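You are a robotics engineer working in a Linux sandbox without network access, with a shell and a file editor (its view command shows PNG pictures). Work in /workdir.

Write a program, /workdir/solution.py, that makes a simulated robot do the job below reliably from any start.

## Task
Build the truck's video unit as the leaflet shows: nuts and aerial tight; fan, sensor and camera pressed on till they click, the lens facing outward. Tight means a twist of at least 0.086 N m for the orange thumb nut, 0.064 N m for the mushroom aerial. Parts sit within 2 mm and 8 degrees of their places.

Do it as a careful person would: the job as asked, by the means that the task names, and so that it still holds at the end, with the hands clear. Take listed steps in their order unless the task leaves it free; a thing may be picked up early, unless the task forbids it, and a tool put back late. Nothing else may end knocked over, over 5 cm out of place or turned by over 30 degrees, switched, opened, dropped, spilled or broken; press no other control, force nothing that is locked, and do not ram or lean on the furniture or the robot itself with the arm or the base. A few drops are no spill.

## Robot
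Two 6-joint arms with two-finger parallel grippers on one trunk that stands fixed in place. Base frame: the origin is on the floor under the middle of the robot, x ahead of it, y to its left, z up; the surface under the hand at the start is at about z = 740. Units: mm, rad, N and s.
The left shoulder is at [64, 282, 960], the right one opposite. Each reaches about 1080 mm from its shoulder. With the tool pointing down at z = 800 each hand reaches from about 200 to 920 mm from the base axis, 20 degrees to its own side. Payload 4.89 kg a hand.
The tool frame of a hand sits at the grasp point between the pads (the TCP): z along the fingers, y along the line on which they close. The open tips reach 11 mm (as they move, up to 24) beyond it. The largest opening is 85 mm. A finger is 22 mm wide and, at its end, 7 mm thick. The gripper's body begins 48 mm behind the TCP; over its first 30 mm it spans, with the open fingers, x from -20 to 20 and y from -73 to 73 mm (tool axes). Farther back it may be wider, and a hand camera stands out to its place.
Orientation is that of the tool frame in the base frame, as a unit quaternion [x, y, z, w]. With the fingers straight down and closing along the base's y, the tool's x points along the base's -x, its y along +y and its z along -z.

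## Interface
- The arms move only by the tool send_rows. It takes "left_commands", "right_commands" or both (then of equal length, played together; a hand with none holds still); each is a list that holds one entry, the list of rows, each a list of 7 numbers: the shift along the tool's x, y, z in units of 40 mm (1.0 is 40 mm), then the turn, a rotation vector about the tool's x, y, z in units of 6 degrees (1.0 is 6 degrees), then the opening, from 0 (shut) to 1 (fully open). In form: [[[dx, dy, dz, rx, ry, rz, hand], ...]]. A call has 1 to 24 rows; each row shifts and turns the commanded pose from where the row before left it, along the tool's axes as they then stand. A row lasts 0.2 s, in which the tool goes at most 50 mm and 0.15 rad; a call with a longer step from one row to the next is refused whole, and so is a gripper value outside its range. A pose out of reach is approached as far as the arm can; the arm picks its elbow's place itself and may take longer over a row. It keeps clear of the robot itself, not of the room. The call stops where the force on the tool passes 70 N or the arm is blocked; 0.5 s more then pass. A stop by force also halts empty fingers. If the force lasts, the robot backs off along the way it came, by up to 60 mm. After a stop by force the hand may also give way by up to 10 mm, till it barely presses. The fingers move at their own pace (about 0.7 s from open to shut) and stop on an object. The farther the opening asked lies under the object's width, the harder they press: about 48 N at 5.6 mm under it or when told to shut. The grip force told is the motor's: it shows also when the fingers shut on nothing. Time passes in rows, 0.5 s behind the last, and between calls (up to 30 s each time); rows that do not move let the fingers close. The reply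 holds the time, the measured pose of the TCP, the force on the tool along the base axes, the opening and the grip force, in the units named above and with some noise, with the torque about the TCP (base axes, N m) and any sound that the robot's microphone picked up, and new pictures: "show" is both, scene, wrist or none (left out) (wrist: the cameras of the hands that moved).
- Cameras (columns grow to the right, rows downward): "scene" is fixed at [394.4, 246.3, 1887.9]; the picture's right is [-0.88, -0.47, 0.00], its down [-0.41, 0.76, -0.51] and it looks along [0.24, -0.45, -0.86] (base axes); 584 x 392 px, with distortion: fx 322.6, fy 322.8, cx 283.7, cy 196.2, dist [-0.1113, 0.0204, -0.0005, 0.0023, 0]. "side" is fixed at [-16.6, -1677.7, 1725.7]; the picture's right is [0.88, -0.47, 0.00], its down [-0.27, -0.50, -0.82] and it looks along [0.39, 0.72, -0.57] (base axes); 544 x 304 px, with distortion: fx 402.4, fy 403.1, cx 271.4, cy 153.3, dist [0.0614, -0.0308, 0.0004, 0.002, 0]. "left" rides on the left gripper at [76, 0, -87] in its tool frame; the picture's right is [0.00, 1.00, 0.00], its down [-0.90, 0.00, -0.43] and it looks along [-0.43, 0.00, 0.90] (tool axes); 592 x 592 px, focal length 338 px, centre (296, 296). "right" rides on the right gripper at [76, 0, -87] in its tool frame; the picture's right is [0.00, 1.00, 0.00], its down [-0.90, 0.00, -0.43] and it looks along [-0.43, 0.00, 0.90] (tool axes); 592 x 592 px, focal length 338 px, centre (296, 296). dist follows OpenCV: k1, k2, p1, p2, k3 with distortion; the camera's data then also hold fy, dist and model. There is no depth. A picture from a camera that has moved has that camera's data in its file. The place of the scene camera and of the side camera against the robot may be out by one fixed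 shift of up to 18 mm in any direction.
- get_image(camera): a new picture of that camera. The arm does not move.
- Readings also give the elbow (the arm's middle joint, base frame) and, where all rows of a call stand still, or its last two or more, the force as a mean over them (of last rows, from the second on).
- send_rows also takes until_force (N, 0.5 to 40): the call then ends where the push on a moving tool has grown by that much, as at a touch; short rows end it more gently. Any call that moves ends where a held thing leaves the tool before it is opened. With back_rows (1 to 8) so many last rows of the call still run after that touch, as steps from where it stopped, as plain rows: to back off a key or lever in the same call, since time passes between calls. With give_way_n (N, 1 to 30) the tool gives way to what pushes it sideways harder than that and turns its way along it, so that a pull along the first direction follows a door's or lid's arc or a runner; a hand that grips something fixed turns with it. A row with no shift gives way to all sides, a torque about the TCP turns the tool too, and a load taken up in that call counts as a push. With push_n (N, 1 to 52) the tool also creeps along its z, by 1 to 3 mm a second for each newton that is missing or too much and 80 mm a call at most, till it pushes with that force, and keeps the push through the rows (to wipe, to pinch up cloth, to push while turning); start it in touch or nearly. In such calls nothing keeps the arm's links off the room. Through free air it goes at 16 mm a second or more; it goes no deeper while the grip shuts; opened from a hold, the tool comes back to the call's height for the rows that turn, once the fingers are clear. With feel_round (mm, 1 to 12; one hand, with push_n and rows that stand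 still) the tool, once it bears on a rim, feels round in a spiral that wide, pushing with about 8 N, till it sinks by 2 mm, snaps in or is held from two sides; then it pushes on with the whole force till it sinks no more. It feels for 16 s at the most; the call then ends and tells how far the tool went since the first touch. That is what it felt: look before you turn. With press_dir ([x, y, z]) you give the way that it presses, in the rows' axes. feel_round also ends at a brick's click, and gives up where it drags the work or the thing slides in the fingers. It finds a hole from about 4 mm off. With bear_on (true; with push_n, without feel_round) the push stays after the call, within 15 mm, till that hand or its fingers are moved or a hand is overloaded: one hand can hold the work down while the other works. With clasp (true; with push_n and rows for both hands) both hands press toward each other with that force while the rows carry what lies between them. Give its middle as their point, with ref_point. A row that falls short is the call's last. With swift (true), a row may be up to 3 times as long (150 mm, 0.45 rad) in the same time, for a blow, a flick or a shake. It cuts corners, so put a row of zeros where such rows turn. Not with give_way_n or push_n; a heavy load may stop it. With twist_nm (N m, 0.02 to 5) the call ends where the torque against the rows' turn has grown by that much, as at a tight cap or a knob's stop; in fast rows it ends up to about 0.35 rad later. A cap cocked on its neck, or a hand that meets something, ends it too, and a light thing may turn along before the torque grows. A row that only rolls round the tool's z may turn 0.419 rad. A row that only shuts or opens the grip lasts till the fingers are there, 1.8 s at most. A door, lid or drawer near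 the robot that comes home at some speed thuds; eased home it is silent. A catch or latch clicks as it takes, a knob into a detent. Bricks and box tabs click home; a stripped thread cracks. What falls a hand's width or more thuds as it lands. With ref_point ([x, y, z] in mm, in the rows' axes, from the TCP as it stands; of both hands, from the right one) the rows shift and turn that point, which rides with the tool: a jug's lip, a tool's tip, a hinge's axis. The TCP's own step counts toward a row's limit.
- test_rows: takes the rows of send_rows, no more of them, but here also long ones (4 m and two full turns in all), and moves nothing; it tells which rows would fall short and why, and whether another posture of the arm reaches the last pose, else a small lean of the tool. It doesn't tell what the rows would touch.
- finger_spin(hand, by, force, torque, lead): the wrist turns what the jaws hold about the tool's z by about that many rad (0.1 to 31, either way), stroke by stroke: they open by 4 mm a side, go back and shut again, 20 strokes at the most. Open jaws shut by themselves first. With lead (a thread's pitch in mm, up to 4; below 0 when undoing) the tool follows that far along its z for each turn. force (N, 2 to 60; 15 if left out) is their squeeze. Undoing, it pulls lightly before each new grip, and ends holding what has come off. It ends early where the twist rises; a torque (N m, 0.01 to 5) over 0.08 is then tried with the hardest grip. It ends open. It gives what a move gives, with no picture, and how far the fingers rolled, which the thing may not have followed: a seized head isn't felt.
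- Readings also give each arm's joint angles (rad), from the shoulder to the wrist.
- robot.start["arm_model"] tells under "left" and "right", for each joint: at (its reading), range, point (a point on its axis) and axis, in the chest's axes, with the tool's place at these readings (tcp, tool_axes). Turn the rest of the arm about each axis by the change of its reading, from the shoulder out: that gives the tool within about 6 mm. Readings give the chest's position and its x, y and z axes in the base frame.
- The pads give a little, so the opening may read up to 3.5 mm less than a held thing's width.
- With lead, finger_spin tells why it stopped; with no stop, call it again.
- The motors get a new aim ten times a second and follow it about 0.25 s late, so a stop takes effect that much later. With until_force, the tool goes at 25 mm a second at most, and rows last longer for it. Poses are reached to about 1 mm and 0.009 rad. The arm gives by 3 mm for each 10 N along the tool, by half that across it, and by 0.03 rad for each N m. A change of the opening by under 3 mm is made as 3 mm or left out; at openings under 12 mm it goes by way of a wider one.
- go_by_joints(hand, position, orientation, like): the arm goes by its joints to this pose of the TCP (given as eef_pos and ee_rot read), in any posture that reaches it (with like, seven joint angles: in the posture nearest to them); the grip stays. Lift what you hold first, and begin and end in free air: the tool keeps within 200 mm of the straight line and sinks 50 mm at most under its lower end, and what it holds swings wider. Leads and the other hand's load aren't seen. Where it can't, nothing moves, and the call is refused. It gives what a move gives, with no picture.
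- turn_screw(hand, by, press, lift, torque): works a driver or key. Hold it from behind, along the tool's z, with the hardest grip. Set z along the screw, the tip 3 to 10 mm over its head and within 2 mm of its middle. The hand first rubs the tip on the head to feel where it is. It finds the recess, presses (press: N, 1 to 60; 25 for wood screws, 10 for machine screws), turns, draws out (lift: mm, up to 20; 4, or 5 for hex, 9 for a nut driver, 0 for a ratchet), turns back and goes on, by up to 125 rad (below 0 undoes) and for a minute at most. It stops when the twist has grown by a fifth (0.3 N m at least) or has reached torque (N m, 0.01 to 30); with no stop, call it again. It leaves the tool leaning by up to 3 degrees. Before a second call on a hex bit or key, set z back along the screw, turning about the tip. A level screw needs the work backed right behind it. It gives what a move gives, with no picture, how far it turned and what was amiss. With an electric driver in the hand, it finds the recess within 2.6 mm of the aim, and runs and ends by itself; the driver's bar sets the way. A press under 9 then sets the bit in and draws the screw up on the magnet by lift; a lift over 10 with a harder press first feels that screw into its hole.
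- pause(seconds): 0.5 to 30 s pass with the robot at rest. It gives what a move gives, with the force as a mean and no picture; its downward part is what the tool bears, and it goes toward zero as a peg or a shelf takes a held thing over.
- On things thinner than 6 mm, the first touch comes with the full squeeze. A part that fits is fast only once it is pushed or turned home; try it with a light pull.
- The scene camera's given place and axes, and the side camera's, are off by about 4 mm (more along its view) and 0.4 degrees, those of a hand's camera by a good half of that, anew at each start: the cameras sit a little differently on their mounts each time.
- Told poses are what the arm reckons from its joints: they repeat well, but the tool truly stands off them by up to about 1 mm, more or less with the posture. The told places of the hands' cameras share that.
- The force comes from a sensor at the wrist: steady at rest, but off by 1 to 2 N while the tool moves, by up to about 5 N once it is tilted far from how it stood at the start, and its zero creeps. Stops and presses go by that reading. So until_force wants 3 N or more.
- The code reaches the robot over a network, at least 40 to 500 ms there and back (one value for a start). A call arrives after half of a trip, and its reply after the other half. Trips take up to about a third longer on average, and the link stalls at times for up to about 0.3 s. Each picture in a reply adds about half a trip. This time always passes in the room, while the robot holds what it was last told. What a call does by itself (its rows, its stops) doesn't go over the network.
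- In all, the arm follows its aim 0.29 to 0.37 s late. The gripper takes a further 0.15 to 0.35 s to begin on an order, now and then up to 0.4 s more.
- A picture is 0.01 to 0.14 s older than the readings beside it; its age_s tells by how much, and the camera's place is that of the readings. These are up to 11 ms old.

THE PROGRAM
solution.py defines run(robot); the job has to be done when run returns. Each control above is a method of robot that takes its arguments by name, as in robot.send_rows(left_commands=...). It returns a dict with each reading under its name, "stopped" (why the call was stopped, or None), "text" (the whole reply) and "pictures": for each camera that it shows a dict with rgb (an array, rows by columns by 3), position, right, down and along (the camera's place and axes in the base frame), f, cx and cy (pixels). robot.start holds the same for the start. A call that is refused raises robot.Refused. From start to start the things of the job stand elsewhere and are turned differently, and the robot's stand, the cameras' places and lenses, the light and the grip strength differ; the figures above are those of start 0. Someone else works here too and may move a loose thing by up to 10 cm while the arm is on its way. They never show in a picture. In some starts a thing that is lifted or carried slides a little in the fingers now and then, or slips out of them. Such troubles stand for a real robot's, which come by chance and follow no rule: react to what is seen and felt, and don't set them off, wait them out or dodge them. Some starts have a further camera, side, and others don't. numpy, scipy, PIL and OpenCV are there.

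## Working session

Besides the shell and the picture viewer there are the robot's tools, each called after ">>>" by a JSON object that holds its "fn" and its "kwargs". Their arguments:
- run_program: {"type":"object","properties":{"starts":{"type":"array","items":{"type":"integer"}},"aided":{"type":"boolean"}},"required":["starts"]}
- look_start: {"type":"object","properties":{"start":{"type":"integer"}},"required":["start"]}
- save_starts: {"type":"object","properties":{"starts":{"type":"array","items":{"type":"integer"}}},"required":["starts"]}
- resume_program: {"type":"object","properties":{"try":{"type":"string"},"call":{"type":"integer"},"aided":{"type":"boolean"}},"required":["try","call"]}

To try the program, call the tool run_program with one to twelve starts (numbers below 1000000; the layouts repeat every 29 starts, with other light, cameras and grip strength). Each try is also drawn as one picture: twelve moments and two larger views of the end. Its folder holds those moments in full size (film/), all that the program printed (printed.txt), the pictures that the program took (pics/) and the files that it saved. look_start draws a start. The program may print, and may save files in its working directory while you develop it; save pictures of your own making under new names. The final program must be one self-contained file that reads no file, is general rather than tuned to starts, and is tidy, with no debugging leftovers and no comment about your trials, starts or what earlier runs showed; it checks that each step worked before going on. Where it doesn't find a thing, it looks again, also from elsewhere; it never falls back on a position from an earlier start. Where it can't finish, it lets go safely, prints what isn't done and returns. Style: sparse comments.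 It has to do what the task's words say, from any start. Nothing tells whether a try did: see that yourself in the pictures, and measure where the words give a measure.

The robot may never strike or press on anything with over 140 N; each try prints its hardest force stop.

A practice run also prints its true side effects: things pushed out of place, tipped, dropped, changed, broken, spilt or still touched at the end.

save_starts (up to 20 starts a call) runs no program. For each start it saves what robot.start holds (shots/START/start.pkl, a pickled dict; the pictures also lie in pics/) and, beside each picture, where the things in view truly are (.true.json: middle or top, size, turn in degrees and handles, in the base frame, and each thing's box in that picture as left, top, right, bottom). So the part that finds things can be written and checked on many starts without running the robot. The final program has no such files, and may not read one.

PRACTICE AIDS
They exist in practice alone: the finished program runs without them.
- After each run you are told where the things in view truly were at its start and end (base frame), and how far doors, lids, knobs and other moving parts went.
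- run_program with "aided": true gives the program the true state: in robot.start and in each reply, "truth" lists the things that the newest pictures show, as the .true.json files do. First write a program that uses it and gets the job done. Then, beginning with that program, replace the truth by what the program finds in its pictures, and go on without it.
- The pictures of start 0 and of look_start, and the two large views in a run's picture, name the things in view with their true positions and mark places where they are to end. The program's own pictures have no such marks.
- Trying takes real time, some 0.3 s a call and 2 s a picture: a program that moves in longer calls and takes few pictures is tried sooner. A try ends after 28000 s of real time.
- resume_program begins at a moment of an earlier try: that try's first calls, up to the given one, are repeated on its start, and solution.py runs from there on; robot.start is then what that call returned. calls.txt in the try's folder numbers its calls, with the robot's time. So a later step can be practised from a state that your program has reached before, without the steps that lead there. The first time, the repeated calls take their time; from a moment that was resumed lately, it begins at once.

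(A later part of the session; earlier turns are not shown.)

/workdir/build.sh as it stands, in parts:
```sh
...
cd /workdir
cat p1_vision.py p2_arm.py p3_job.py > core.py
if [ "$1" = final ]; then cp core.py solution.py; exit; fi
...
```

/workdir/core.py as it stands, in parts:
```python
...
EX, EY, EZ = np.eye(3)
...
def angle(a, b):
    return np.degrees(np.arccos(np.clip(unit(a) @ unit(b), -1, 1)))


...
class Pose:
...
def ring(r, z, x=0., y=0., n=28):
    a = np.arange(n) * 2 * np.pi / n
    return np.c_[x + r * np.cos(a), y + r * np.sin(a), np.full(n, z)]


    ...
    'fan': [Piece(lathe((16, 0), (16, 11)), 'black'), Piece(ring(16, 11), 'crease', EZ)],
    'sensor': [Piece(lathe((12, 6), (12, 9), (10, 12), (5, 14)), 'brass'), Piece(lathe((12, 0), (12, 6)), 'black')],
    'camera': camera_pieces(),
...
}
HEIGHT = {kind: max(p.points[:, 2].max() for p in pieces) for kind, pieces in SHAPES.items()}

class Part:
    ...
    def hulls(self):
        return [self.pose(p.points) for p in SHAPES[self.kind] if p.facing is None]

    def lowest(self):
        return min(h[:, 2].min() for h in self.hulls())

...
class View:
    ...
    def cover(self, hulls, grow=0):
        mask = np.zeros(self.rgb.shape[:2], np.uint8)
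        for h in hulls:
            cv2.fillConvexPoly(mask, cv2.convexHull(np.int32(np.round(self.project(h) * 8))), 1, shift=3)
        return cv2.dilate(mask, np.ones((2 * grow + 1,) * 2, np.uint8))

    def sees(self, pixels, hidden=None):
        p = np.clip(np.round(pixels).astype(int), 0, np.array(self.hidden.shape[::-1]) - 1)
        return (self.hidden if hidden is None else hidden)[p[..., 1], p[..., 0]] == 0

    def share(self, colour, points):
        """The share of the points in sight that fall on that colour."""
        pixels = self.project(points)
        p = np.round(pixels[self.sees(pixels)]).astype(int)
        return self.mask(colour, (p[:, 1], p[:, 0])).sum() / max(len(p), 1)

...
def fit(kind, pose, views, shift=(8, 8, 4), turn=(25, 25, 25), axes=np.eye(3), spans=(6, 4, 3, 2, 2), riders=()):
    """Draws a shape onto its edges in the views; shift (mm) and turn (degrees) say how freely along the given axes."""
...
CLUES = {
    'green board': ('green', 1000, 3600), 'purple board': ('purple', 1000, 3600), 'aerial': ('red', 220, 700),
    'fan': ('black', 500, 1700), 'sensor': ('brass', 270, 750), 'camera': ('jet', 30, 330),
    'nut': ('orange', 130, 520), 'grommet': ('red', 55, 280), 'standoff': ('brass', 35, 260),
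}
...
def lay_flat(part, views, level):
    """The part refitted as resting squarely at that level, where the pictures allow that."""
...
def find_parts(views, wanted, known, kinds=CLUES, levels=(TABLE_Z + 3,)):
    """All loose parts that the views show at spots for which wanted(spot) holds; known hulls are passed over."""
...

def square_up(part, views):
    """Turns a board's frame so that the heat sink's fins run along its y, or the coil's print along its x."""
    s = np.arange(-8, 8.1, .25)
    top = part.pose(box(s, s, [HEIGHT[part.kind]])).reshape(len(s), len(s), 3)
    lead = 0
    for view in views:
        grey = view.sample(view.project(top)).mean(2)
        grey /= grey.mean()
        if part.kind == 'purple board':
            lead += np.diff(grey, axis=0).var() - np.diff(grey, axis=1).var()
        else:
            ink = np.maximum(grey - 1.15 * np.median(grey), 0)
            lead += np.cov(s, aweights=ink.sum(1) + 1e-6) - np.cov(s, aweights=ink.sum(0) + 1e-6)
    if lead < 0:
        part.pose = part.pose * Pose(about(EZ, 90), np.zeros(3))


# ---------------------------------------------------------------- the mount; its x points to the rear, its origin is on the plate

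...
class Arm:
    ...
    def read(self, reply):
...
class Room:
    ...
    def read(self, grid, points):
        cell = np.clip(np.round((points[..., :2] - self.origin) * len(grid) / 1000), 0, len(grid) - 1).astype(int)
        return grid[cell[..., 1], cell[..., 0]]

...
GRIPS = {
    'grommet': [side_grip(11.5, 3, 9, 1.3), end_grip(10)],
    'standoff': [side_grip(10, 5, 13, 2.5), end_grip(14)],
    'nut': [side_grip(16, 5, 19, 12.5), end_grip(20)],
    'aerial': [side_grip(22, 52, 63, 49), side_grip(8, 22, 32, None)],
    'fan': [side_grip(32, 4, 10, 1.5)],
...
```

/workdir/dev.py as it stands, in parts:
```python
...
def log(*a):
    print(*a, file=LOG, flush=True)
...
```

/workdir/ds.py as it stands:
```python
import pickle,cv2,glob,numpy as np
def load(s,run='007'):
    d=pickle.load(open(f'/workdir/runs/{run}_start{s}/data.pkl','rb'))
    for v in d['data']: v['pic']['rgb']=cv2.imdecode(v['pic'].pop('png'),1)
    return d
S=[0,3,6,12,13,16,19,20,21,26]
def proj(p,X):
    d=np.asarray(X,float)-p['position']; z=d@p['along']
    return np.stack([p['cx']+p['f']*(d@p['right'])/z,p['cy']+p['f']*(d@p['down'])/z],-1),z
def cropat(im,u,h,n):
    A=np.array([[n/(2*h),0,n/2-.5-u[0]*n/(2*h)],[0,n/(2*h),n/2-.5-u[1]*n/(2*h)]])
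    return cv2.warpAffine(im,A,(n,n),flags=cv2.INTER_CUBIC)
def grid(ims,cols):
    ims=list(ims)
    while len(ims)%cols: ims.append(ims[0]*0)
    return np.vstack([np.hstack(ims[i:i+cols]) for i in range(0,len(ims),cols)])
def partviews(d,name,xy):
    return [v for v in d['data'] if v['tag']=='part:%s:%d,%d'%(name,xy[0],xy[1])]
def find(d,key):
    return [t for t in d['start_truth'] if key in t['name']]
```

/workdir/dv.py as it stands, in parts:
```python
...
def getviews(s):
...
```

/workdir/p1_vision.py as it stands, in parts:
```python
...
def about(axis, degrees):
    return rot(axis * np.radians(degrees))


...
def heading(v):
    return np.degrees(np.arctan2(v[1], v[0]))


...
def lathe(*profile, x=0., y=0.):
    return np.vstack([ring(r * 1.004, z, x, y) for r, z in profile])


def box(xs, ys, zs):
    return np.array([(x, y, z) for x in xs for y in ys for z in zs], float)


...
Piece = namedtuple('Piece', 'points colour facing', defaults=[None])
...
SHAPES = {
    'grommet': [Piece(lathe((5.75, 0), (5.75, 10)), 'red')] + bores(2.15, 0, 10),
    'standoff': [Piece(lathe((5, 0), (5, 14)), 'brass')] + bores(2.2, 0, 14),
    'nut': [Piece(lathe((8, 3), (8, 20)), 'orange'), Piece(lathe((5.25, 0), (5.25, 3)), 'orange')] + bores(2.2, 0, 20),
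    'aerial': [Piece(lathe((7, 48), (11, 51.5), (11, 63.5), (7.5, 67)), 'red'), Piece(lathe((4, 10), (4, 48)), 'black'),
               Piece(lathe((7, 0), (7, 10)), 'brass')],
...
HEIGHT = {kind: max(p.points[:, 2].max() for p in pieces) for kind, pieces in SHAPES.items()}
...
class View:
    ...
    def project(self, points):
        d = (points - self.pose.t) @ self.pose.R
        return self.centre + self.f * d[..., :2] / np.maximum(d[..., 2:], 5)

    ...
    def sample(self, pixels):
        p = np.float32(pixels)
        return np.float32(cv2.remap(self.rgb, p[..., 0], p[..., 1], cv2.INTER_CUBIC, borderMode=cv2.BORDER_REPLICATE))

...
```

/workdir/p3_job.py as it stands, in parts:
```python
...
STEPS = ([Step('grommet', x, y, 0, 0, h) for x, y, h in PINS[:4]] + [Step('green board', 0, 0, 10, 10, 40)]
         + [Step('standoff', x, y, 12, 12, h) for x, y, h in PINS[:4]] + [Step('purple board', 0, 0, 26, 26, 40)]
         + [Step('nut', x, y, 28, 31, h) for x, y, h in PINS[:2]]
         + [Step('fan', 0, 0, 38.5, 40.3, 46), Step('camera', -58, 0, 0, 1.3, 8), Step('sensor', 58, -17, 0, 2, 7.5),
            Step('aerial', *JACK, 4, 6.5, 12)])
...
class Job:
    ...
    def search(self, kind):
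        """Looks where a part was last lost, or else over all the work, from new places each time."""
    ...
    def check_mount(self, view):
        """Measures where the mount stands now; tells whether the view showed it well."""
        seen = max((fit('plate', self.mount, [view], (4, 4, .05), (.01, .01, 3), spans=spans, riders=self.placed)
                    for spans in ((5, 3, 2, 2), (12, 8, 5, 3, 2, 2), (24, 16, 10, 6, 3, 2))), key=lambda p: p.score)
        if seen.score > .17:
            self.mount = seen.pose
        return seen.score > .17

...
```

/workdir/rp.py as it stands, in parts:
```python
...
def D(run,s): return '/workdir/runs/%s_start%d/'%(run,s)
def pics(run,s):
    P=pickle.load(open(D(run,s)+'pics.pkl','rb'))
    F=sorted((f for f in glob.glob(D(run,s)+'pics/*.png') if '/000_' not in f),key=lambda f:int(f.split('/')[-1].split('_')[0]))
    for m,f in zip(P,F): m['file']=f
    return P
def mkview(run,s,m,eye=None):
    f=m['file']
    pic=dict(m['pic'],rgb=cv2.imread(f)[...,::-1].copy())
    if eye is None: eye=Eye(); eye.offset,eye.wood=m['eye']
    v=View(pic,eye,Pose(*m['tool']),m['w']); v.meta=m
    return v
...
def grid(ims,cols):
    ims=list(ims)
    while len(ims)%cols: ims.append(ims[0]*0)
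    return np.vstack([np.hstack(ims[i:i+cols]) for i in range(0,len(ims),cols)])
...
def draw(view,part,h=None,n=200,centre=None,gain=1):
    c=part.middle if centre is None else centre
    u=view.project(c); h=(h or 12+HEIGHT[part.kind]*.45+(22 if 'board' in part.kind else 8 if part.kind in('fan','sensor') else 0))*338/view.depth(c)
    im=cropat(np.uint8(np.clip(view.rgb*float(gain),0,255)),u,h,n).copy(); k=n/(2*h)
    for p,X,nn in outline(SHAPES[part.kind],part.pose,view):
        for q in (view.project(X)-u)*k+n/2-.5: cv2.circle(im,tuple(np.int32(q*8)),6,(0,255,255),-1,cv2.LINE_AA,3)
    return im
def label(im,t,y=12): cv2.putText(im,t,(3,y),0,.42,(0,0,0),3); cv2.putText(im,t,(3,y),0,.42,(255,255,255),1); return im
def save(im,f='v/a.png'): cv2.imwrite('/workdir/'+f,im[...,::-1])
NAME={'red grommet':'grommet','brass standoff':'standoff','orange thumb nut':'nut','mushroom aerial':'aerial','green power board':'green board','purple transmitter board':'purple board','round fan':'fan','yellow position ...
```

```bash
cd /workdir; cat > summ.py <<'E'
import re,sys,glob
run=sys.argv[1]
for d in sorted(glob.glob(f'runs/{run}_start*'),key=lambda d:int(d.split('start')[1])):
    if sys.argv[2:] and d.split('start')[1] not in sys.argv[2:]: continue
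    out=[];cur=None;inthread=False
    for l in open(d+'/log.txt'):
        s=l.strip()
        if s.startswith('CHECKPOINT'):
            st=int(s.split()[4])
            if cur is None or cur[0]!=st: cur=[st,[]]; out.append(cur)
        if cur is None: continue
        e=cur[1]
        if s.startswith('> thread_on'): inthread=True
        if s.startswith(('> confirm','!!!','> put_aside')): inthread=False
        if s.startswith('> slant'): e.append('sl')
        if s.startswith('> put_aside'): e.append('aside')
        if s.startswith('> search'): e.append('SEARCH')
        if s.startswith('> find_mount_again'): e.append('FMA')
        if s.startswith('< seat_for'): e.append('^')
        if s.startswith('< sits False'): e.append('n')
        if s.startswith('> press'): e.append('press')
        if inthread and 'feel_round' in s: e.append('FEEL')
        elif inthread and 'push_n=12' in s: e.append('push')
        if inthread and s.startswith('< height'):
            h='%.1f'%float(s.split()[2])
            if e and re.match(r'^-?[\d.]+$',e[-1]): e[-1]=h
            else: e.append(h)
        if 'heard' in s: e.append('['+s.split('heard:')[1].split('|')[0].strip()+(' '+re.search(r'push_n=(\d+)',s).group(1) if 'push_n' in s else '')+']')
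        g=re.search(r'rolled: ([-\d.]+)',s)
        if g: e.append('r%.0f'%float(g.group(1)))
        if s.startswith('!!!'): e.append('!'+s[12:]+'!')
    print(d.split('/')[1],' | '.join('%d:%s'%(a,' '.join(b).replace('^ ','^')) for a,b in out))
E
python summ.py 011 | cut -c1-1100
```

```text
011_start0 0:^-0.1 | 1:^-0.0 | 2:^31.1 push -0.3 | 3:^1.6 | 4:^35.8 push 18.9 | 5:^12.1 | 6:^11.9 | 7:^11.5 n n n n n | 8:^11.7 | 9:^36.3 push 31.6 FEEL 31.8 ^35.5 push 31.9 FEEL 32.2 ^35.4 push 32.0 FEEL 32.1 aside !the purple board did not go onto its pin! ^!the part slipped out of the fingers! SEARCH ^35.5 push 25.9 | 10:sl ^32.0 r17 r16 r2 r0 | 11:aside sl ^30.5 r17 r16 r2 r0 | 12:^40.0 press [snap 30] | 13:^1.1 press [snap 52] | 14:^2.6 press [snap 30] | 15:sl ^9.3 push 9.2 FEEL 9.0 r15 r0
011_start13 0:^1.9 | 1:^38.0 push -0.5 | 2:^-0.1 | 3:^1.1 | 4:^36.3 push 9.8 | 5:^11.8 | 6:^19.6 push 19.3 | 7:!the hand met something near the standoff! ^12.0 | 8:aside ^11.7 | 9:^36.1 push 25.2 | 10:aside sl ^31.1 r17 r16 r2 r0 | 11:sl ^31.3 r17 r16 r2 r0 | 12:^39.6 press [snap 30] | 13:^1.5 press [snap 52] | 14:^3.6 push [snap 12] 2.3 | 15:aside sl ^10.2 push 10.2 FEEL 10.2 ^FMA [thud] 4.1 n n n !the aerial does not sit on its pin! SEARCH ^FMA 5.6 n n n !the aerial does not sit on its pin! SEARCH ^FMA 5.1 n n n !the aerial does not sit on its pin! SEARCH !there is no way to take the aerial! !there is no way to take the aerial! !there is no way to take the aerial! !there is no way to take the aerial!
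011_start21 0:^-0.1 | 1:^-0.1 | 2:^-0.0 | 3:^1.2 | 4:^36.1 push 9.9 | 5:^11.8 | 6:^12.6 | 7:^11.5 | 8:!the hand met something near the standoff! sl ^15.2 | 9:^36.3 push 25.7 | 10:sl ^30.9 r17 r16 r2 r0 | 11:sl ^30.0 r17 r16 r2 r0 | 12:^39.8 press [snap 30] | 13:^1.2 press [snap 30] | 14:^3.9 push 3.8 press [snap 30] | 15:aside sl ^8.6 push 8.5 r15 r0
011_start26 0:^-0.4 | 1:^1.5 | 2:^1.7 | 3:sl ^10.6 | 4:^36.2 push 10.0 | 5:^19.8 push 19.5 | 6:^27.6 push 16.5 | 7:^11.8 n n n n n | 8:sl ^13.8 | 9:^36.0 push 26.1 | 10:sl ^30.5 r17 r16 r2 r0 | 11:sl ^31.3 r17 r16 r2 r0 | 12:^39.9 press [snap 30] | 13:^1.2 press [snap 30] | 14:^!the part slipped out of the fingers! SEARCH ^4.2 push 4.2 press [snap 30] | 15:sl ^9.3 push 9.2 FEEL 9.1 ^FMA [thud] 5.3 n n n !the aerial does not sit on its pin! SEARCH ^FMA 5.3 n n n !the aerial does not sit on its pin! SEARCH aside sl !the fingers met something over the aerial! sl ^FMA 4.9 n n n !the aerial does not sit on its pin! SEARCH ^FMA 4.8 n n n !the aerial does not sit on its pin! SEARCH sl ^FMA 5.2 n !the fingers did not get the aerial! !the fingers did not get the aerial! !the right arm was stopped: stopped in row 2 (right hand): the held thing left the tool; the commanded pose is now the measured one!
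```

```bash
cd /workdir; cat > t.py <<'E'
from rp import *
import sys
RN={v:k for k,v in NAME.items()}
ims=[]
for s in (0,13,21,26):
    L=open(D('011',s)+'log.txt').read().split('\n')
    P={m['n']:m for m in pics('011',s)}
    last=None
    for l in L:
        g=re.search(r'#(\d+) picture',l)
        if g: last=P[int(g.group(1))]
        if '< check_hold' in l and last['held'][0] in sys.argv[1].split(','):
            k=last['held'][0]; tool=Pose(*last['tool']); v=mkview('011',s,last)
            pr=Part(k,tool*Pose(*last['held'][1:]))
            T=[t for t in last['truth'] if t['name']==RN[k]]
            if not T: continue
            t=min(T,key=lambda t:np.linalg.norm(pr.middle-t['centre']))
            e=lambda p:'%s t%.0f s%.2f'%(np.round((p.middle-pr.middle)@tool.R,1),angle(p.axis,EZ),p.score)
            F=[fit(k,pr.pose,[v],sh,tu,tool.R,(7,5,3,2,2)) for sh,tu in(((3,.7,.01),(.01,.01,1)),((3,.7,3),(.01,.01,1)),((3,.7,3),(.01,8,1)))]
            print(s,last['n'],k[:7],'true',np.round((t['centre']-pr.middle)@tool.R,1),t['tilt'],'|',' | '.join(map(e,F)))
            ims.append(label(draw(v,F[1],n=250),'%d %d'%(s,last['n'])))
save(grid(ims[:12],6))
E
python t.py "green board,purple board,fan,sensor,camera"
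```

```text
0 172 green b true [ 1.  -0.1  1. ] 0 | [-1.4 -0.2  0. ] t0 s0.55 | [-1.4 -0.2  0.1] t0 s0.55 | [-1.5 -0.2  1.3] t5 s0.59
0 305 purple  true [ 0.1  0.5 -1.5] 0 | [0.6 0.1 0. ] t0 s0.36 | [-0.6  0.3  2.9] t0 s0.51 | [-0.3  0.3  1.8] t4 s0.52
0 318 purple  true [ 0.3 -0.2 -1. ] 7 | [ 0.  -0.2  0. ] t0 s0.45 | [-0.3 -0.2  0.8] t0 s0.47 | [-0.5 -0.2  1.4] t2 s0.49
0 332 purple  true [ 0.5 -0.7 -1.6] 8 | [-0.2  0.   0. ] t0 s0.45 | [-0.3  0.1  0.3] t0 s0.46 | [-0.6  0.1  1.2] t3 s0.46
0 343 purple  true [-0.3  0.  -1.1] 8 | [-0. -0. -0.] t1 s0.46 | [-0.1 -0.   0.1] t1 s0.46 | [-0.7 -0.   2.1] t6 s0.47
0 382 purple  true [ 0.3 -0.  -4.3] 0 | [-0.5 -0.3 -0. ] t0 s0.53 | [-0.4 -0.3 -0.1] t0 s0.53 | [-0.4 -0.3  0.1] t1 s0.54
0 538 fan true [ 1.3 -0.2  1.2] 0 | [ 0.  -0.7  0. ] t0 s0.46 | [-0.3 -0.7  0.5] t0 s0.47 | [-0.4 -0.7  0.6] t0 s0.48
0 570 camera true [-5.5  0.7  1. ] 1 | [-3.3 -0.1 -0. ] t0 s0.47 | [-3.3 -0.1 -0. ] t0 s0.47 | [-3.5 -0.1  0.1] t1 s0.48
0 607 sensor true [ 0.2 -0.8  2.7] 4 | [ 0.4 -0.2  0. ] t1 s0.31 | [-1.1 -0.1  2.6] t1 s0.36 | [ 0.8 -0.1  0. ] t3 s0.40
13 178 green b true [-0.9  0.1  0.1] 0 | [-1.2  1.5  0. ] t0 s0.55 | [-1.3  1.5  0.2] t0 s0.55 | [-1.4  1.5  1.5] t4 s0.55
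13 347 purple  true [ 0.   0.7 -5. ] 1 | [-0.1 -0.7 -0. ] t0 s0.59 | [-0.  -0.7 -0.2] t0 s0.59 | [-0.1 -0.7 -0. ] t1 s0.60
13 513 fan true [-1.4  1.1  0. ] 0 | [-0.4  0.1  0. ] t0 s0.48 | [-0.6  0.1  0.2] t0 s0.48 | [-0.8  0.1  0.4] t0 s0.49
13 544 camera true [ 6.   0.2 -0. ] 1 | [ 0.4 -1.1  0. ] t0 s0.35 | [-0.  -1.1  0.8] t0 s0.38 | [-0.1 -1.1  0.8] t1 s0.40
13 580 sensor true [ 1.3 -0.1  2.6] 3 | [-0.1 -0.8 -0. ] t0 s0.55 | [ 0.4 -0.8 -0.7] t0 s0.57 | [ 0.5 -0.9 -0.9] t0 s0.58
21 180 green b true [ 1.  -0.1 -0.1] 0 | [ 1.  -0.7 -0. ] t0 s0.53 | [ 1.1 -0.7 -0.2] t0 s0.54 | [ 1.1 -0.7 -0.2] t0 s0.55
21 341 purple  true [-0.1 -0.7 -3.6] 0 | [-0.3  0.8  0. ] t0 s0.49 | [-0.3  0.8  0.1] t0 s0.49 | [-0.2  0.8  0.2] t1 s0.50
21 487 fan true [ 1.2  0.1 -0.1] 0 | [ 1.5 -0.3  0. ] t0 s0.44 | [ 1.4 -0.3  0.2] t0 s0.45 | [ 1.2 -0.3  0.5] t1 s0.46
21 521 camera true [ 4.6  0.  -0.5] 1 | [-1.6  0.4  0. ] t1 s0.38 | [-2.3  0.3  1. ] t1 s0.42 | [-2.5  0.4  1.1] t1 s0.45
21 557 sensor true [0.5 0.3 2. ] 3 | [1.5 0.8 0. ] t0 s0.39 | [1.2 0.7 0.6] t0 s0.40 | [1.3 0.5 0.3] t6 s0.52
26 185 green b true [ 1.4 -0.4 -0.7] 0 | [-0.1  0.6  0. ] t0 s0.55 | [-0.2  0.6  0.1] t0 s0.55 | [-0.2  0.6  0.2] t1 s0.56
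26 331 purple  true [-0.7  0.3 -4.1] 0 | [-0.7 -0.5 -0. ] t0 s0.43 | [-0.6 -0.5 -0.1] t0 s0.43 | [-0.6 -0.5 -0. ] t1 s0.42
26 480 fan true [ 1.4  0.6 -0.8] 0 | [0.2 1.  0. ] t0 s0.46 | [-0.   1.   0.3] t0 s0.47 | [-0.2  1.   0.6] t1 s0.46
26 510 camera true [ 5.8  0.3 -0.3] 0 | [0.7 1.1 0. ] t0 s0.37 | [0.1 1.1 0.7] t0 s0.39 | [-0.1  1.1  0.8] t2 s0.42
26 544 sensor true [ 1.  -0.4  2.5] 8 | [ 0.  -0.6 -0. ] t0 s0.48 | [ 0.7 -0.5 -1.1] t0 s0.51 | [ 0.5 -0.5 -0.3] t5 s0.57
26 569 sensor true [ 1.3 -0.2  2.9] 7 | [ 3.7 -0.5 -0. ] t0 s0.55 | [ 3.8 -0.5 -0.2] t0 s0.56 | [ 3.8 -0.5 -0.1] t2 s0.56
```

View /workdir/v/a.png

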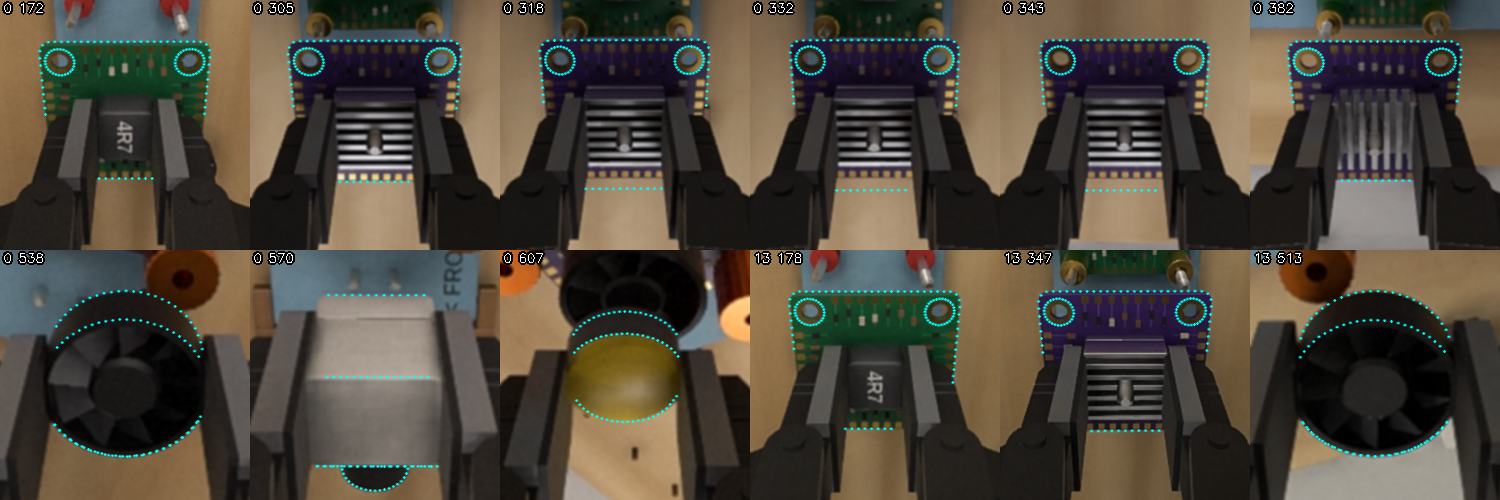

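```bash
cd /workdir; cat > t.py <<'E'
from rp import *
import sys
RN={v:k for k,v in NAME.items()}
ims=[]
for k,step in(('aerial',15),('sensor',14)):
  for s in (0,13,21):
    P=[m for m in pics('011',s) if len(m['placed'])==step and m['ctx'][-1]=='inspect'][:2]
    vs=[mkview('011',s,m) for m in P]
    t=[t for m in P for t in m['truth'] if t['name']==RN[k]][0]
    ps=find_parts(vs,lambda x:np.linalg.norm(x-t['centre'])<50,[],[k])
    p=ps[0]; q=lay_flat(p,vs,P[0]['mount'][1][2]-5-6*(t['foot_top_z'][0]<744))
    print(s,k,t['centre'],t['size'],t['tilt'],t['foot_top_z'],P[0]['mount'][1][2],p.middle,p.axis,'%.1f %.2f'%(p.lowest(),p.score),q.flat)
    ims+=[draw(v,p,n=250 if 0 else 375,gain=1.3) for v in vs]
save(grid(ims,4))
E
python t.py
```

```text
0 aerial [876.0, -19.0, 749.0] [22.0, 22.0, 67.0] 86 [733.0, 765.0] 751.8124420518537 [876.08 -17.91 750.31] [-0.11 -0.99  0.08] 740.6 0.44 True
13 aerial [764.0, -137.0, 752.0] [22.0, 22.0, 67.0] 92 [735.0, 769.0] 749.9980952320024 [ 764.89 -136.24  750.16] [ 0.98  0.17 -0.02] 738.5 0.43 True
21 aerial [720.0, -148.0, 755.0] [22.0, 22.0, 67.0] 85 [739.0, 772.0] 751.2027524094938 [ 720.55 -147.08  755.69] [0.99 0.11 0.11] 745.1 0.37 False
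0 sensor [837.0, 88.0, 750.0] [24.0, 24.0, 14.0] 17 [738.0, 762.0] 751.8130616087827 [837.94  89.13 752.57] [ 0.34 -0.03  0.94] 741.9 0.43 False
13 sensor [546.0, -105.0, 751.0] [24.0, 24.0, 14.0] 22 [740.0, 763.0] 750.936852641662 [ 543.87 -105.4   753.2 ] [-0.41 -0.05  0.91] 741.9 0.36 False
21 sensor [742.0, -56.0, 753.0] [24.0, 24.0, 14.0] 0 [746.0, 760.0] 750.6355684482069 [742.37 -57.35 755.42] [0.02 0.05 1.  ] 747.8 0.38 False
```

View /workdir/v/a.png

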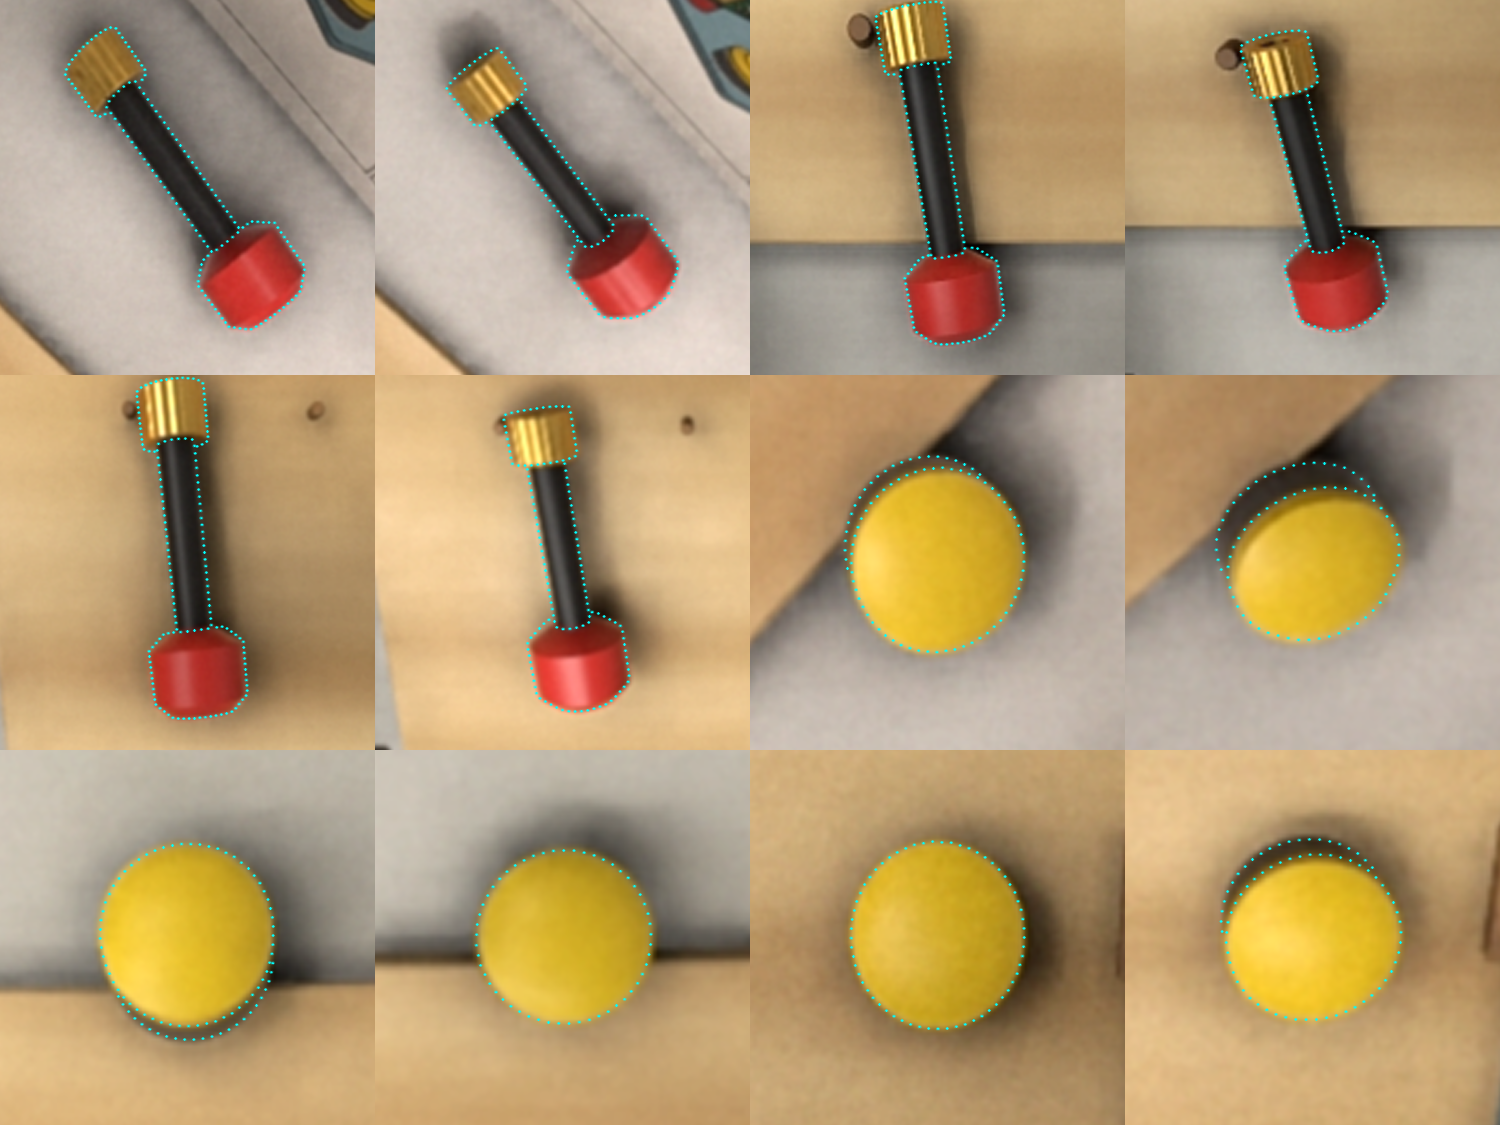

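```bash
cd /workdir; cat > t.py <<'E'
from dv import *
import p1_vision as V
data=[];ims={'green board':[],'purple board':[]}
for s in S:
    d=getviews(s)
    for t in d['start_truth']:
        k=NAME.get(t['name'])
        if k not in('sensor','green board','purple board'): continue
        vs=partviews(d,t['name'],t['centre'])
        tt=[x for v in vs for x in v['truth'] if x['name']==t['name']]
        if not tt: continue
        t=tt[0]; views=[v['view'] for v in vs]
        if k=='sensor': data.append((s,t,views)); continue
        ps=find_parts(views,lambda x:np.linalg.norm(x-t['centre'])<50,[],[k])
        if not ps: print('miss',s,k); continue
        p=ps[0]; n=np.round((t['yaw']-heading(p.pose.R[:,0]))/90)
        pose=p.pose*Pose(about(EZ,90*n),np.zeros(3))
        g=np.arange(-27,27,.18); v=views[0]
        X=box(g,g,[2]).reshape(len(g),len(g),3); h=9 if k[0]=='g' else 12
        X[(abs(X[...,:2])<h).all(2),2]=HEIGHT[k]
        ims[k].append(np.uint8(np.clip(v.sample(v.project(pose(X)))*1.5,0,255)))
cv2.imwrite('v/a.png',grid(ims['green board'][:5]+ims['purple board'][:5],5)[...,::-1])
def dome(c,h,low):
    return [Piece(lathe(*[(12*np.cos(a),c+h*np.sin(a)) for a in np.radians([0,20,40,60,78])]+([(12,low)] if low<c else [])),'brass'),Piece(lathe((12,0),(12,low)),'black')]
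old=SHAPES['sensor']
for name,sh in [('old',old)]+[((c,low),dome(c,14-c,low)) for c,low in((8,8),(9,9),(10,10),(9,8),(10,9),(10,8),(11,9),(11,11))]:
    SHAPES['sensor']=sh; HEIGHT['sensor']=14; E=[]
    for s,t,views in data:
        ps=find_parts(views,lambda x:np.linalg.norm(x-t['centre'])<50,[],['sensor'])
        if ps: E.append([*(ps[0].middle-t['centre']),angle(ps[0].axis,EZ)-t['tilt'],ps[0].score])
    print(name,len(E),np.round(np.mean(E,0),2),np.round(np.std(E,0),2))
E
python t.py
```

```text
old 10 [-0.54  0.18  1.99  2.    0.4 ] [0.99 0.84 0.91 2.06 0.06]
(8, 8) 10 [-0.6   0.17  1.84  1.44  0.38] [1.07 0.84 0.97 6.6  0.07]
(9, 9) 10 [-0.33  0.19  0.92  2.09  0.39] [0.93 0.81 0.79 7.18 0.07]
(10, 10) 10 [-0.05  0.22 -0.01  2.85  0.38] [0.83 0.82 0.73 7.86 0.06]
(9, 8) 10 [-0.36  0.22  1.17  1.42  0.41] [0.92 0.82 0.76 4.88 0.07]
(10, 9) 10 [-0.08  0.25  0.21  2.44  0.4 ] [0.82 0.83 0.71 5.97 0.07]
(10, 8) 10 [-0.12  0.26  0.49  1.6   0.42] [0.8  0.83 0.78 3.72 0.07]
(11, 9) 10 [ 0.16  0.31 -0.58  2.13  0.4 ] [0.78 0.85 1.01 4.64 0.07]
(11, 11) 10 [ 0.26  0.25 -1.07  3.32  0.37] [0.77 0.82 0.86 8.52 0.06]
```

View /workdir/v/a.png

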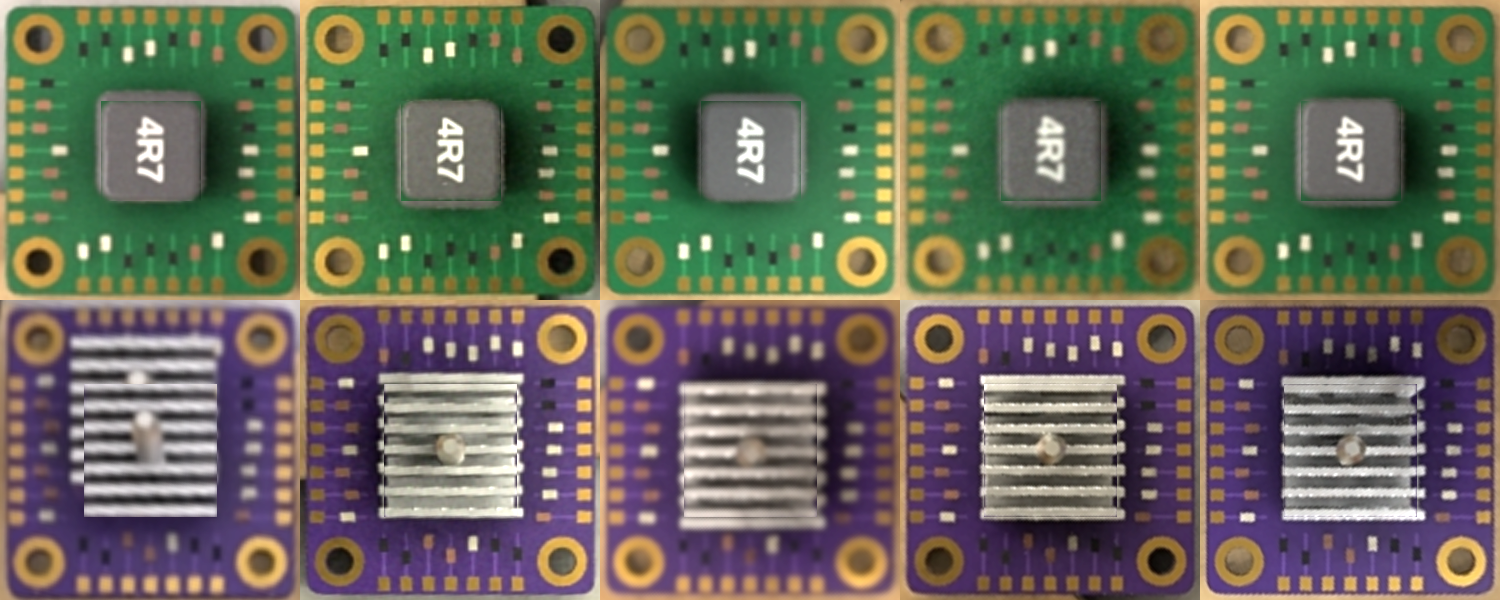

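```bash
cd /workdir; cat > ed.py <<'E'
class Ed:
    def __init__(s,f): s.f=f; s.s=open(f).read()
    def rep(s,a,b):
        assert s.s.count(a)==1,(s.s.count(a),a); s.s=s.s.replace(a,b)
    def between(s,a,b,new):
        i=s.s.index(a); j=s.s.index(b,i); s.s=s.s[:i]+new+s.s[j:]
    def save(s): open(s.f,'w').write(s.s)
E
python - <<'E'
from ed import Ed
e=Ed('p1_vision.py')
e.rep("""[Piece(lathe((12, 6), (12, 9), (10, 12), (5, 14)), 'brass'), Piece(lathe((12, 0), (12, 6)), 'black')],""",
"""[Piece(lathe((12, 8), (12, 10), (11.3, 11.4), (9.2, 12.6), (6, 13.5), (2.5, 14)), 'brass'),
               Piece(lathe((12, 0), (12, 8)), 'black')],""")
e.rep("""HEIGHT = {kind""","""WHITE_CHIPS = {
    'green board': [(-17.5, -4), (-18.4, 0), (0, -16.2), (0, 18), (4, 18), (12, 18.2), (18, -12), (16.7, -8), (16.4, 12)],
    'purple board': [(-19, -4), (-18.4, 0), (-17.6, 4), (-19.3, 8), (-18.2, 12), (-12, -18.7), (0, -18), (12, -18.5),
                     (-4, 19), (0, 18.2), (4, 17.8), (8, 17.6), (16.7, 4)],
}
HEIGHT = {kind""")
e.between("def square_up(","# ---------------------------------------------------------------- the mount",'''def square_up(part, views):
    """Turns a board's frame by quarters till its white chips lie as in the leaflet."""
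    chips = np.array([(x, y, 2) for x, y in WHITE_CHIPS[part.kind]])

    def whiteness(pose):
        pixels = [view.project(pose(chips)) for view in views]
        return np.concatenate([np.log(v.sample(p[None])[0].min(1).clip(8))[v.sees(p)] for v, p in zip(views, pixels)] + [[3]]).mean()

    part.pose = max((part.pose * Pose(about(EZ, a), np.zeros(3)) for a in range(0, 360, 90)), key=whiteness)


''')
e.save()
E
cat p1_vision.py p2_arm.py p3_job.py > core.py
cat > t.py <<'E'
from dv import *
import pickle
print(pickle.load(open('shots/0/start.pkl','rb'))['arm_model']['left']['range'])
for s in S:
    d=getviews(s); o=[]
    for t in d['start_truth']:
        k=NAME.get(t['name'])
        if k not in('green board','purple board'): continue
        vs=partviews(d,t['name'],t['centre'])
        tt=[x for v in vs for x in v['truth'] if x['name']==t['name']]
        if not tt: continue
        t=tt[0]; views=[v['view'] for v in vs]
        ps=find_parts(views,lambda x:np.linalg.norm(x-t['centre'])<50,[],[k])
        p=ps[0]; square_up(p,views)
        chips=np.array([(x,y,2) for x,y in WHITE_CHIPS[k]])
        w=[np.mean([np.log(v.sample(v.project((p.pose*Pose(about(EZ,a),np.zeros(3)))(chips))[None])[0].min(1).clip(8)).mean() for v in views]) for a in(0,90,180,270)]
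        o.append('%s %.0f %s'%(k,(heading(p.pose.R[:,0])-t['yaw']+180)%360-180,np.round(w,1)))
    print(s,o)
E
python t.py
cat > t4.py <<'E'
from rp import *
import sys
run=sys.argv[1]
for s in map(int,sys.argv[2:]):
    out=[];ms=[]
    for m in pics(run,s):
        if not m['ctx'] or m['ctx'][-1] not in('confirm','thread_on'): continue
        v=mkview(run,s,m); j=object.__new__(Job); j.mount=Pose(*m['mount']); j.placed=[Part(k,Pose(R,t)) for k,R,t in m['placed']]
        n=len(j.placed)
        if n>15: continue
        step=STEPS[n]
        if m['ctx'][-1]=='confirm':
            seat=Pose(np.eye(3),[step.x,step.y,step.bears]); j.placed.append(Part(step.kind,seat))
        else: v.hidden=v.hidden|v.cover(Part(m['held'][0],v.tool*Pose(*m['held'][1:])).hulls(),6)
        seen=max((fit('plate',j.mount,[v],(4,4,.05),(.01,.01,3),spans=sp,riders=j.placed) for sp in((5,3,2,2),(12,8,5,3,2,2),(24,16,10,6,3,2))),key=lambda p:p.score)
        ms.append('%d%s%.0f'%(n,m['ctx'][-1][0],100*seen.score))
        if m['ctx'][-1]=='confirm':
            pose=seen.pose*seat; p=fit(step.kind,pose,[v],(1,1,2),(3,3,3),spans=(4,3,2))
            colour='white' if p.kind=='camera' else CLUES[p.kind][0]
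            top=ring(.37*GRIPS[p.kind][0].width,HEIGHT[p.kind]-1) if 'board' not in p.kind else ring(19,2)
            out.append('%d:%.0f/%.0f/%.1f'%(n,100*v.share(colour,p.pose(top)),100*p.score,np.linalg.norm(p.pose.t-pose.t)))
    print(s,'mount',' '.join(ms)); print(s,'sits',' '.join(out))
E
python t4.py 011 0 13 21 26
```

```text
[[-2.96706, 2.96706], [-1.65806, 1.95477], [0.0, 0.0], [0.03491, 2.86234], [-1.15192, 4.76475], [-2.96706, 2.96706], [-3.05433, 3.05433]]
0 ['green board 0 [4.8 4.1 3.7 3.7]', 'purple board 1 [4.8 4.2 4.  4.4]']
3 ['green board -0 [4.8 4.1 3.7 3.8]', 'purple board 0 [4.9 4.4 4.  4.5]']
6 ['green board -0 [4.9 4.1 3.7 3.8]', 'purple board -0 [4.7 4.5 4.3 4.5]']
12 ['green board -0 [4.6 3.9 3.6 3.7]', 'purple board -0 [4.7 4.2 3.9 4.2]']
13 ['green board 0 [4.7 4.  3.6 3.7]', 'purple board 0 [4.7 4.2 4.2 4.5]']
16 ['green board 0 [5.  4.6 4.2 4.1]', 'purple board 1 [4.9 4.5 4.3 4.6]']
19 ['green board 0 [4.9 4.3 3.9 3.9]', 'purple board 0 [4.9 4.5 4.2 4.6]']
20 ['green board -0 [4.6 3.8 3.4 3.5]', 'purple board 0 [4.9 4.4 4.  4.5]']
21 ['green board 0 [4.6 3.9 3.5 3.6]', 'purple board 0 [4.7 4.3 4.2 4.5]']
26 ['green board 0 [4.7 3.9 3.5 3.6]', 'purple board -0 [4.6 4.1 3.8 4.2]']
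0 mount 0t62 0c44 1t56 1c57 2t59 2c58 3t58 3c49 4t55 4c49 5t43 5c38 6t43 6c39 7t40 7c38 7c38 8t38 8c36 9t36 9t39 9t36 9t36 9c32 10t33 10c48 11t30 11c45 12t45 12c39 13t36 13c41 14t32 14c34 15t24 15c40
0 sits 0:82/43/0.3 1:86/50/0.2 2:82/48/0.3 3:82/44/0.2 4:64/49/0.4 5:75/20/0.2 6:79/23/0.2 7:75/14/0.8 7:79/14/0.7 8:79/23/0.2 9:54/51/0.3 10:100/34/0.7 11:100/43/0.9 12:100/29/0.3 13:100/55/0.1 14:100/50/0.5 15:100/64/2.3
13 mount 0t61 0c42 1t54 1c59 2t55 2c53 3t51 3c52 4t53 4c45 5t41 5c28 6t41 6c35 7t40 7c39 8t36 8c26 9t36 9c48 10t22 10c44 11t35 11c39 12t39 12c32 13t29 13c33 14t34 14c32 15t48 15t7 15c5 15c4 15c3 15t3 15c4 15c4 15c4 15t3 15c3 15c3 15c3
13 sits 0:82/44/0.2 1:86/49/0.1 2:82/45/0.2 3:82/46/0.2 4:68/50/0.8 5:71/15/0.3 6:75/20/0.5 7:82/17/0.7 8:86/21/0.1 9:54/61/0.2 10:100/39/0.8 11:100/49/0.9 12:100/34/0.1 13:100/51/0.8 14:100/49/0.5 15:61/22/1.8 15:7/13/0.4 15:61/19/1.3 15:36/12/0.6 15:11/13/0.5 15:39/13/0.4 15:0/3/0.3 15:0/3/0.1 15:0/3/0.5
21 mount 0t62 0c42 1t54 1c57 2t53 2c57 3t45 3c51 4t55 4c51 5t41 5c29 6t35 6c36 7t42 7c40 8t32 8c31 9t32 9c29 10t27 10c32 11t36 11c35 12t39 12c38 13t27 13c35 14t35 14c31 15t35 15c24
21 sits 0:82/43/0.3 1:89/48/0.2 2:86/43/0.2 3:86/50/0.1 4:75/50/0.4 5:71/16/0.4 6:75/20/0.3 7:79/22/0.6 8:79/19/0.6 9:46/46/0.2 10:100/42/0.5 11:100/45/0.8 12:96/30/0.4 13:100/50/0.3 14:100/51/0.1 15:96/45/0.6
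26 mount 0t57 0c45 1t59 1c57 2t58 2c57 3t55 3c50 4t53 4c33 5t40 5c26 6t30 6c28 7t30 7c29 7c30 8t30 8c33 9t29 9c25 10t25 10c36 11t19 11c44 12t39 12c34 13t28 13c34 14t36 14t35 14c33 15t29 15t5 15c3 15c3 15c4 15t2 15c2 15c2 15c1 15t2 15c3 15c3 15c4 15t2 15c2 15c2 15c2 15t3 15c3 15c3 15c3
26 sits 0:82/43/0.3 1:82/46/0.2 2:82/47/0.4 3:82/48/0.4 4:61/49/0.4 5:71/19/0.3 6:75/21/0.4 7:79/9/1.1 7:75/17/0.3 8:82/26/0.4 9:50/39/0.3 10:100/29/0.5 11:100/45/0.9 12:100/38/0.2 13:100/52/0.6 14:100/47/0.1 15:36/8/0.2 15:7/10/0.3 15:57/17/1.2 15:0/1/0.3 15:0/2/0.4 15:0/3/0.8 15:4/9/0.4 15:39/8/0.6 15:57/17/1.1 15:0/1/0.1 15:0/1/0.1 15:0/0/0.0 15:57/17/1.4 15:68/21/1.2 15:71/20/1.2
```

```bash
cd /workdir; cat > t.py <<'E'
from rp import *
import sys
ims=[]
for s in (0,13,21,26):
    pos=[];neg=[]
    for m in pics('011',s):
        if not m['ctx'] or m['ctx'][-1]!='confirm' or not 4<=len(m['placed'])<=8: continue
        v=mkview('011',s,m); j=object.__new__(Job); j.mount=Pose(*m['mount']); j.placed=[Part(k,Pose(R,t)) for k,R,t in m['placed']]
        n=len(j.placed); j.check_mount(v)
        for i in range(max(n,5),9):
            step=STEPS[i]; pose=j.mount*Pose(np.eye(3),[step.x,step.y,step.bears])
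            p=fit(step.kind,pose,[v],(1,1,2),(3,3,3),spans=(4,3,2))
            side=np.vstack([ring(4,z) for z in(7,10,13)])
            t='%.0f/%.0f/%.0f'%(100*v.share('brass',p.pose(ring(3.7,13))),100*p.score,100*v.share('brass',pose(side)))
            (pos if i==n else neg).append(t)
            if s in(0,26) and (i==n or (n in(4,7) and i in(5,8))): ims.append(label(draw(v,p,n=214,h=14),t))
    print(s,'pos',*pos,'\n   neg',*neg)
save(grid(ims[:21],7))
E
python t.py
```

```text
0 pos 75/21/69 79/22/67 75/13/69 79/14/68 79/22/70 
   neg 4/14/27 29/16/42 11/18/21 25/15/39 0/18/15 7/23/17 11/19/26 46/19/50 14/19/27 25/17/40 61/13/67
13 pos 71/18/71 75/21/67 82/17/61 86/21/71 
   neg 18/14/20 36/16/38 4/18/17 21/15/31 0/17/24 4/18/26 18/19/42 11/14/31 36/17/57 21/17/40
21 pos 71/15/71 75/21/65 79/23/69 79/20/68 
   neg 4/15/23 32/18/40 4/18/25 25/17/38 0/18/20 4/20/17 18/19/40 39/20/44 7/16/32 25/15/36
26 pos 71/19/68 75/21/71 75/10/73 75/16/63 82/26/75 
   neg 29/16/33 18/18/27 0/19/25 32/18/49 7/17/21 4/21/20 29/20/38 61/19/54 11/16/25 32/17/44 68/11/56
```

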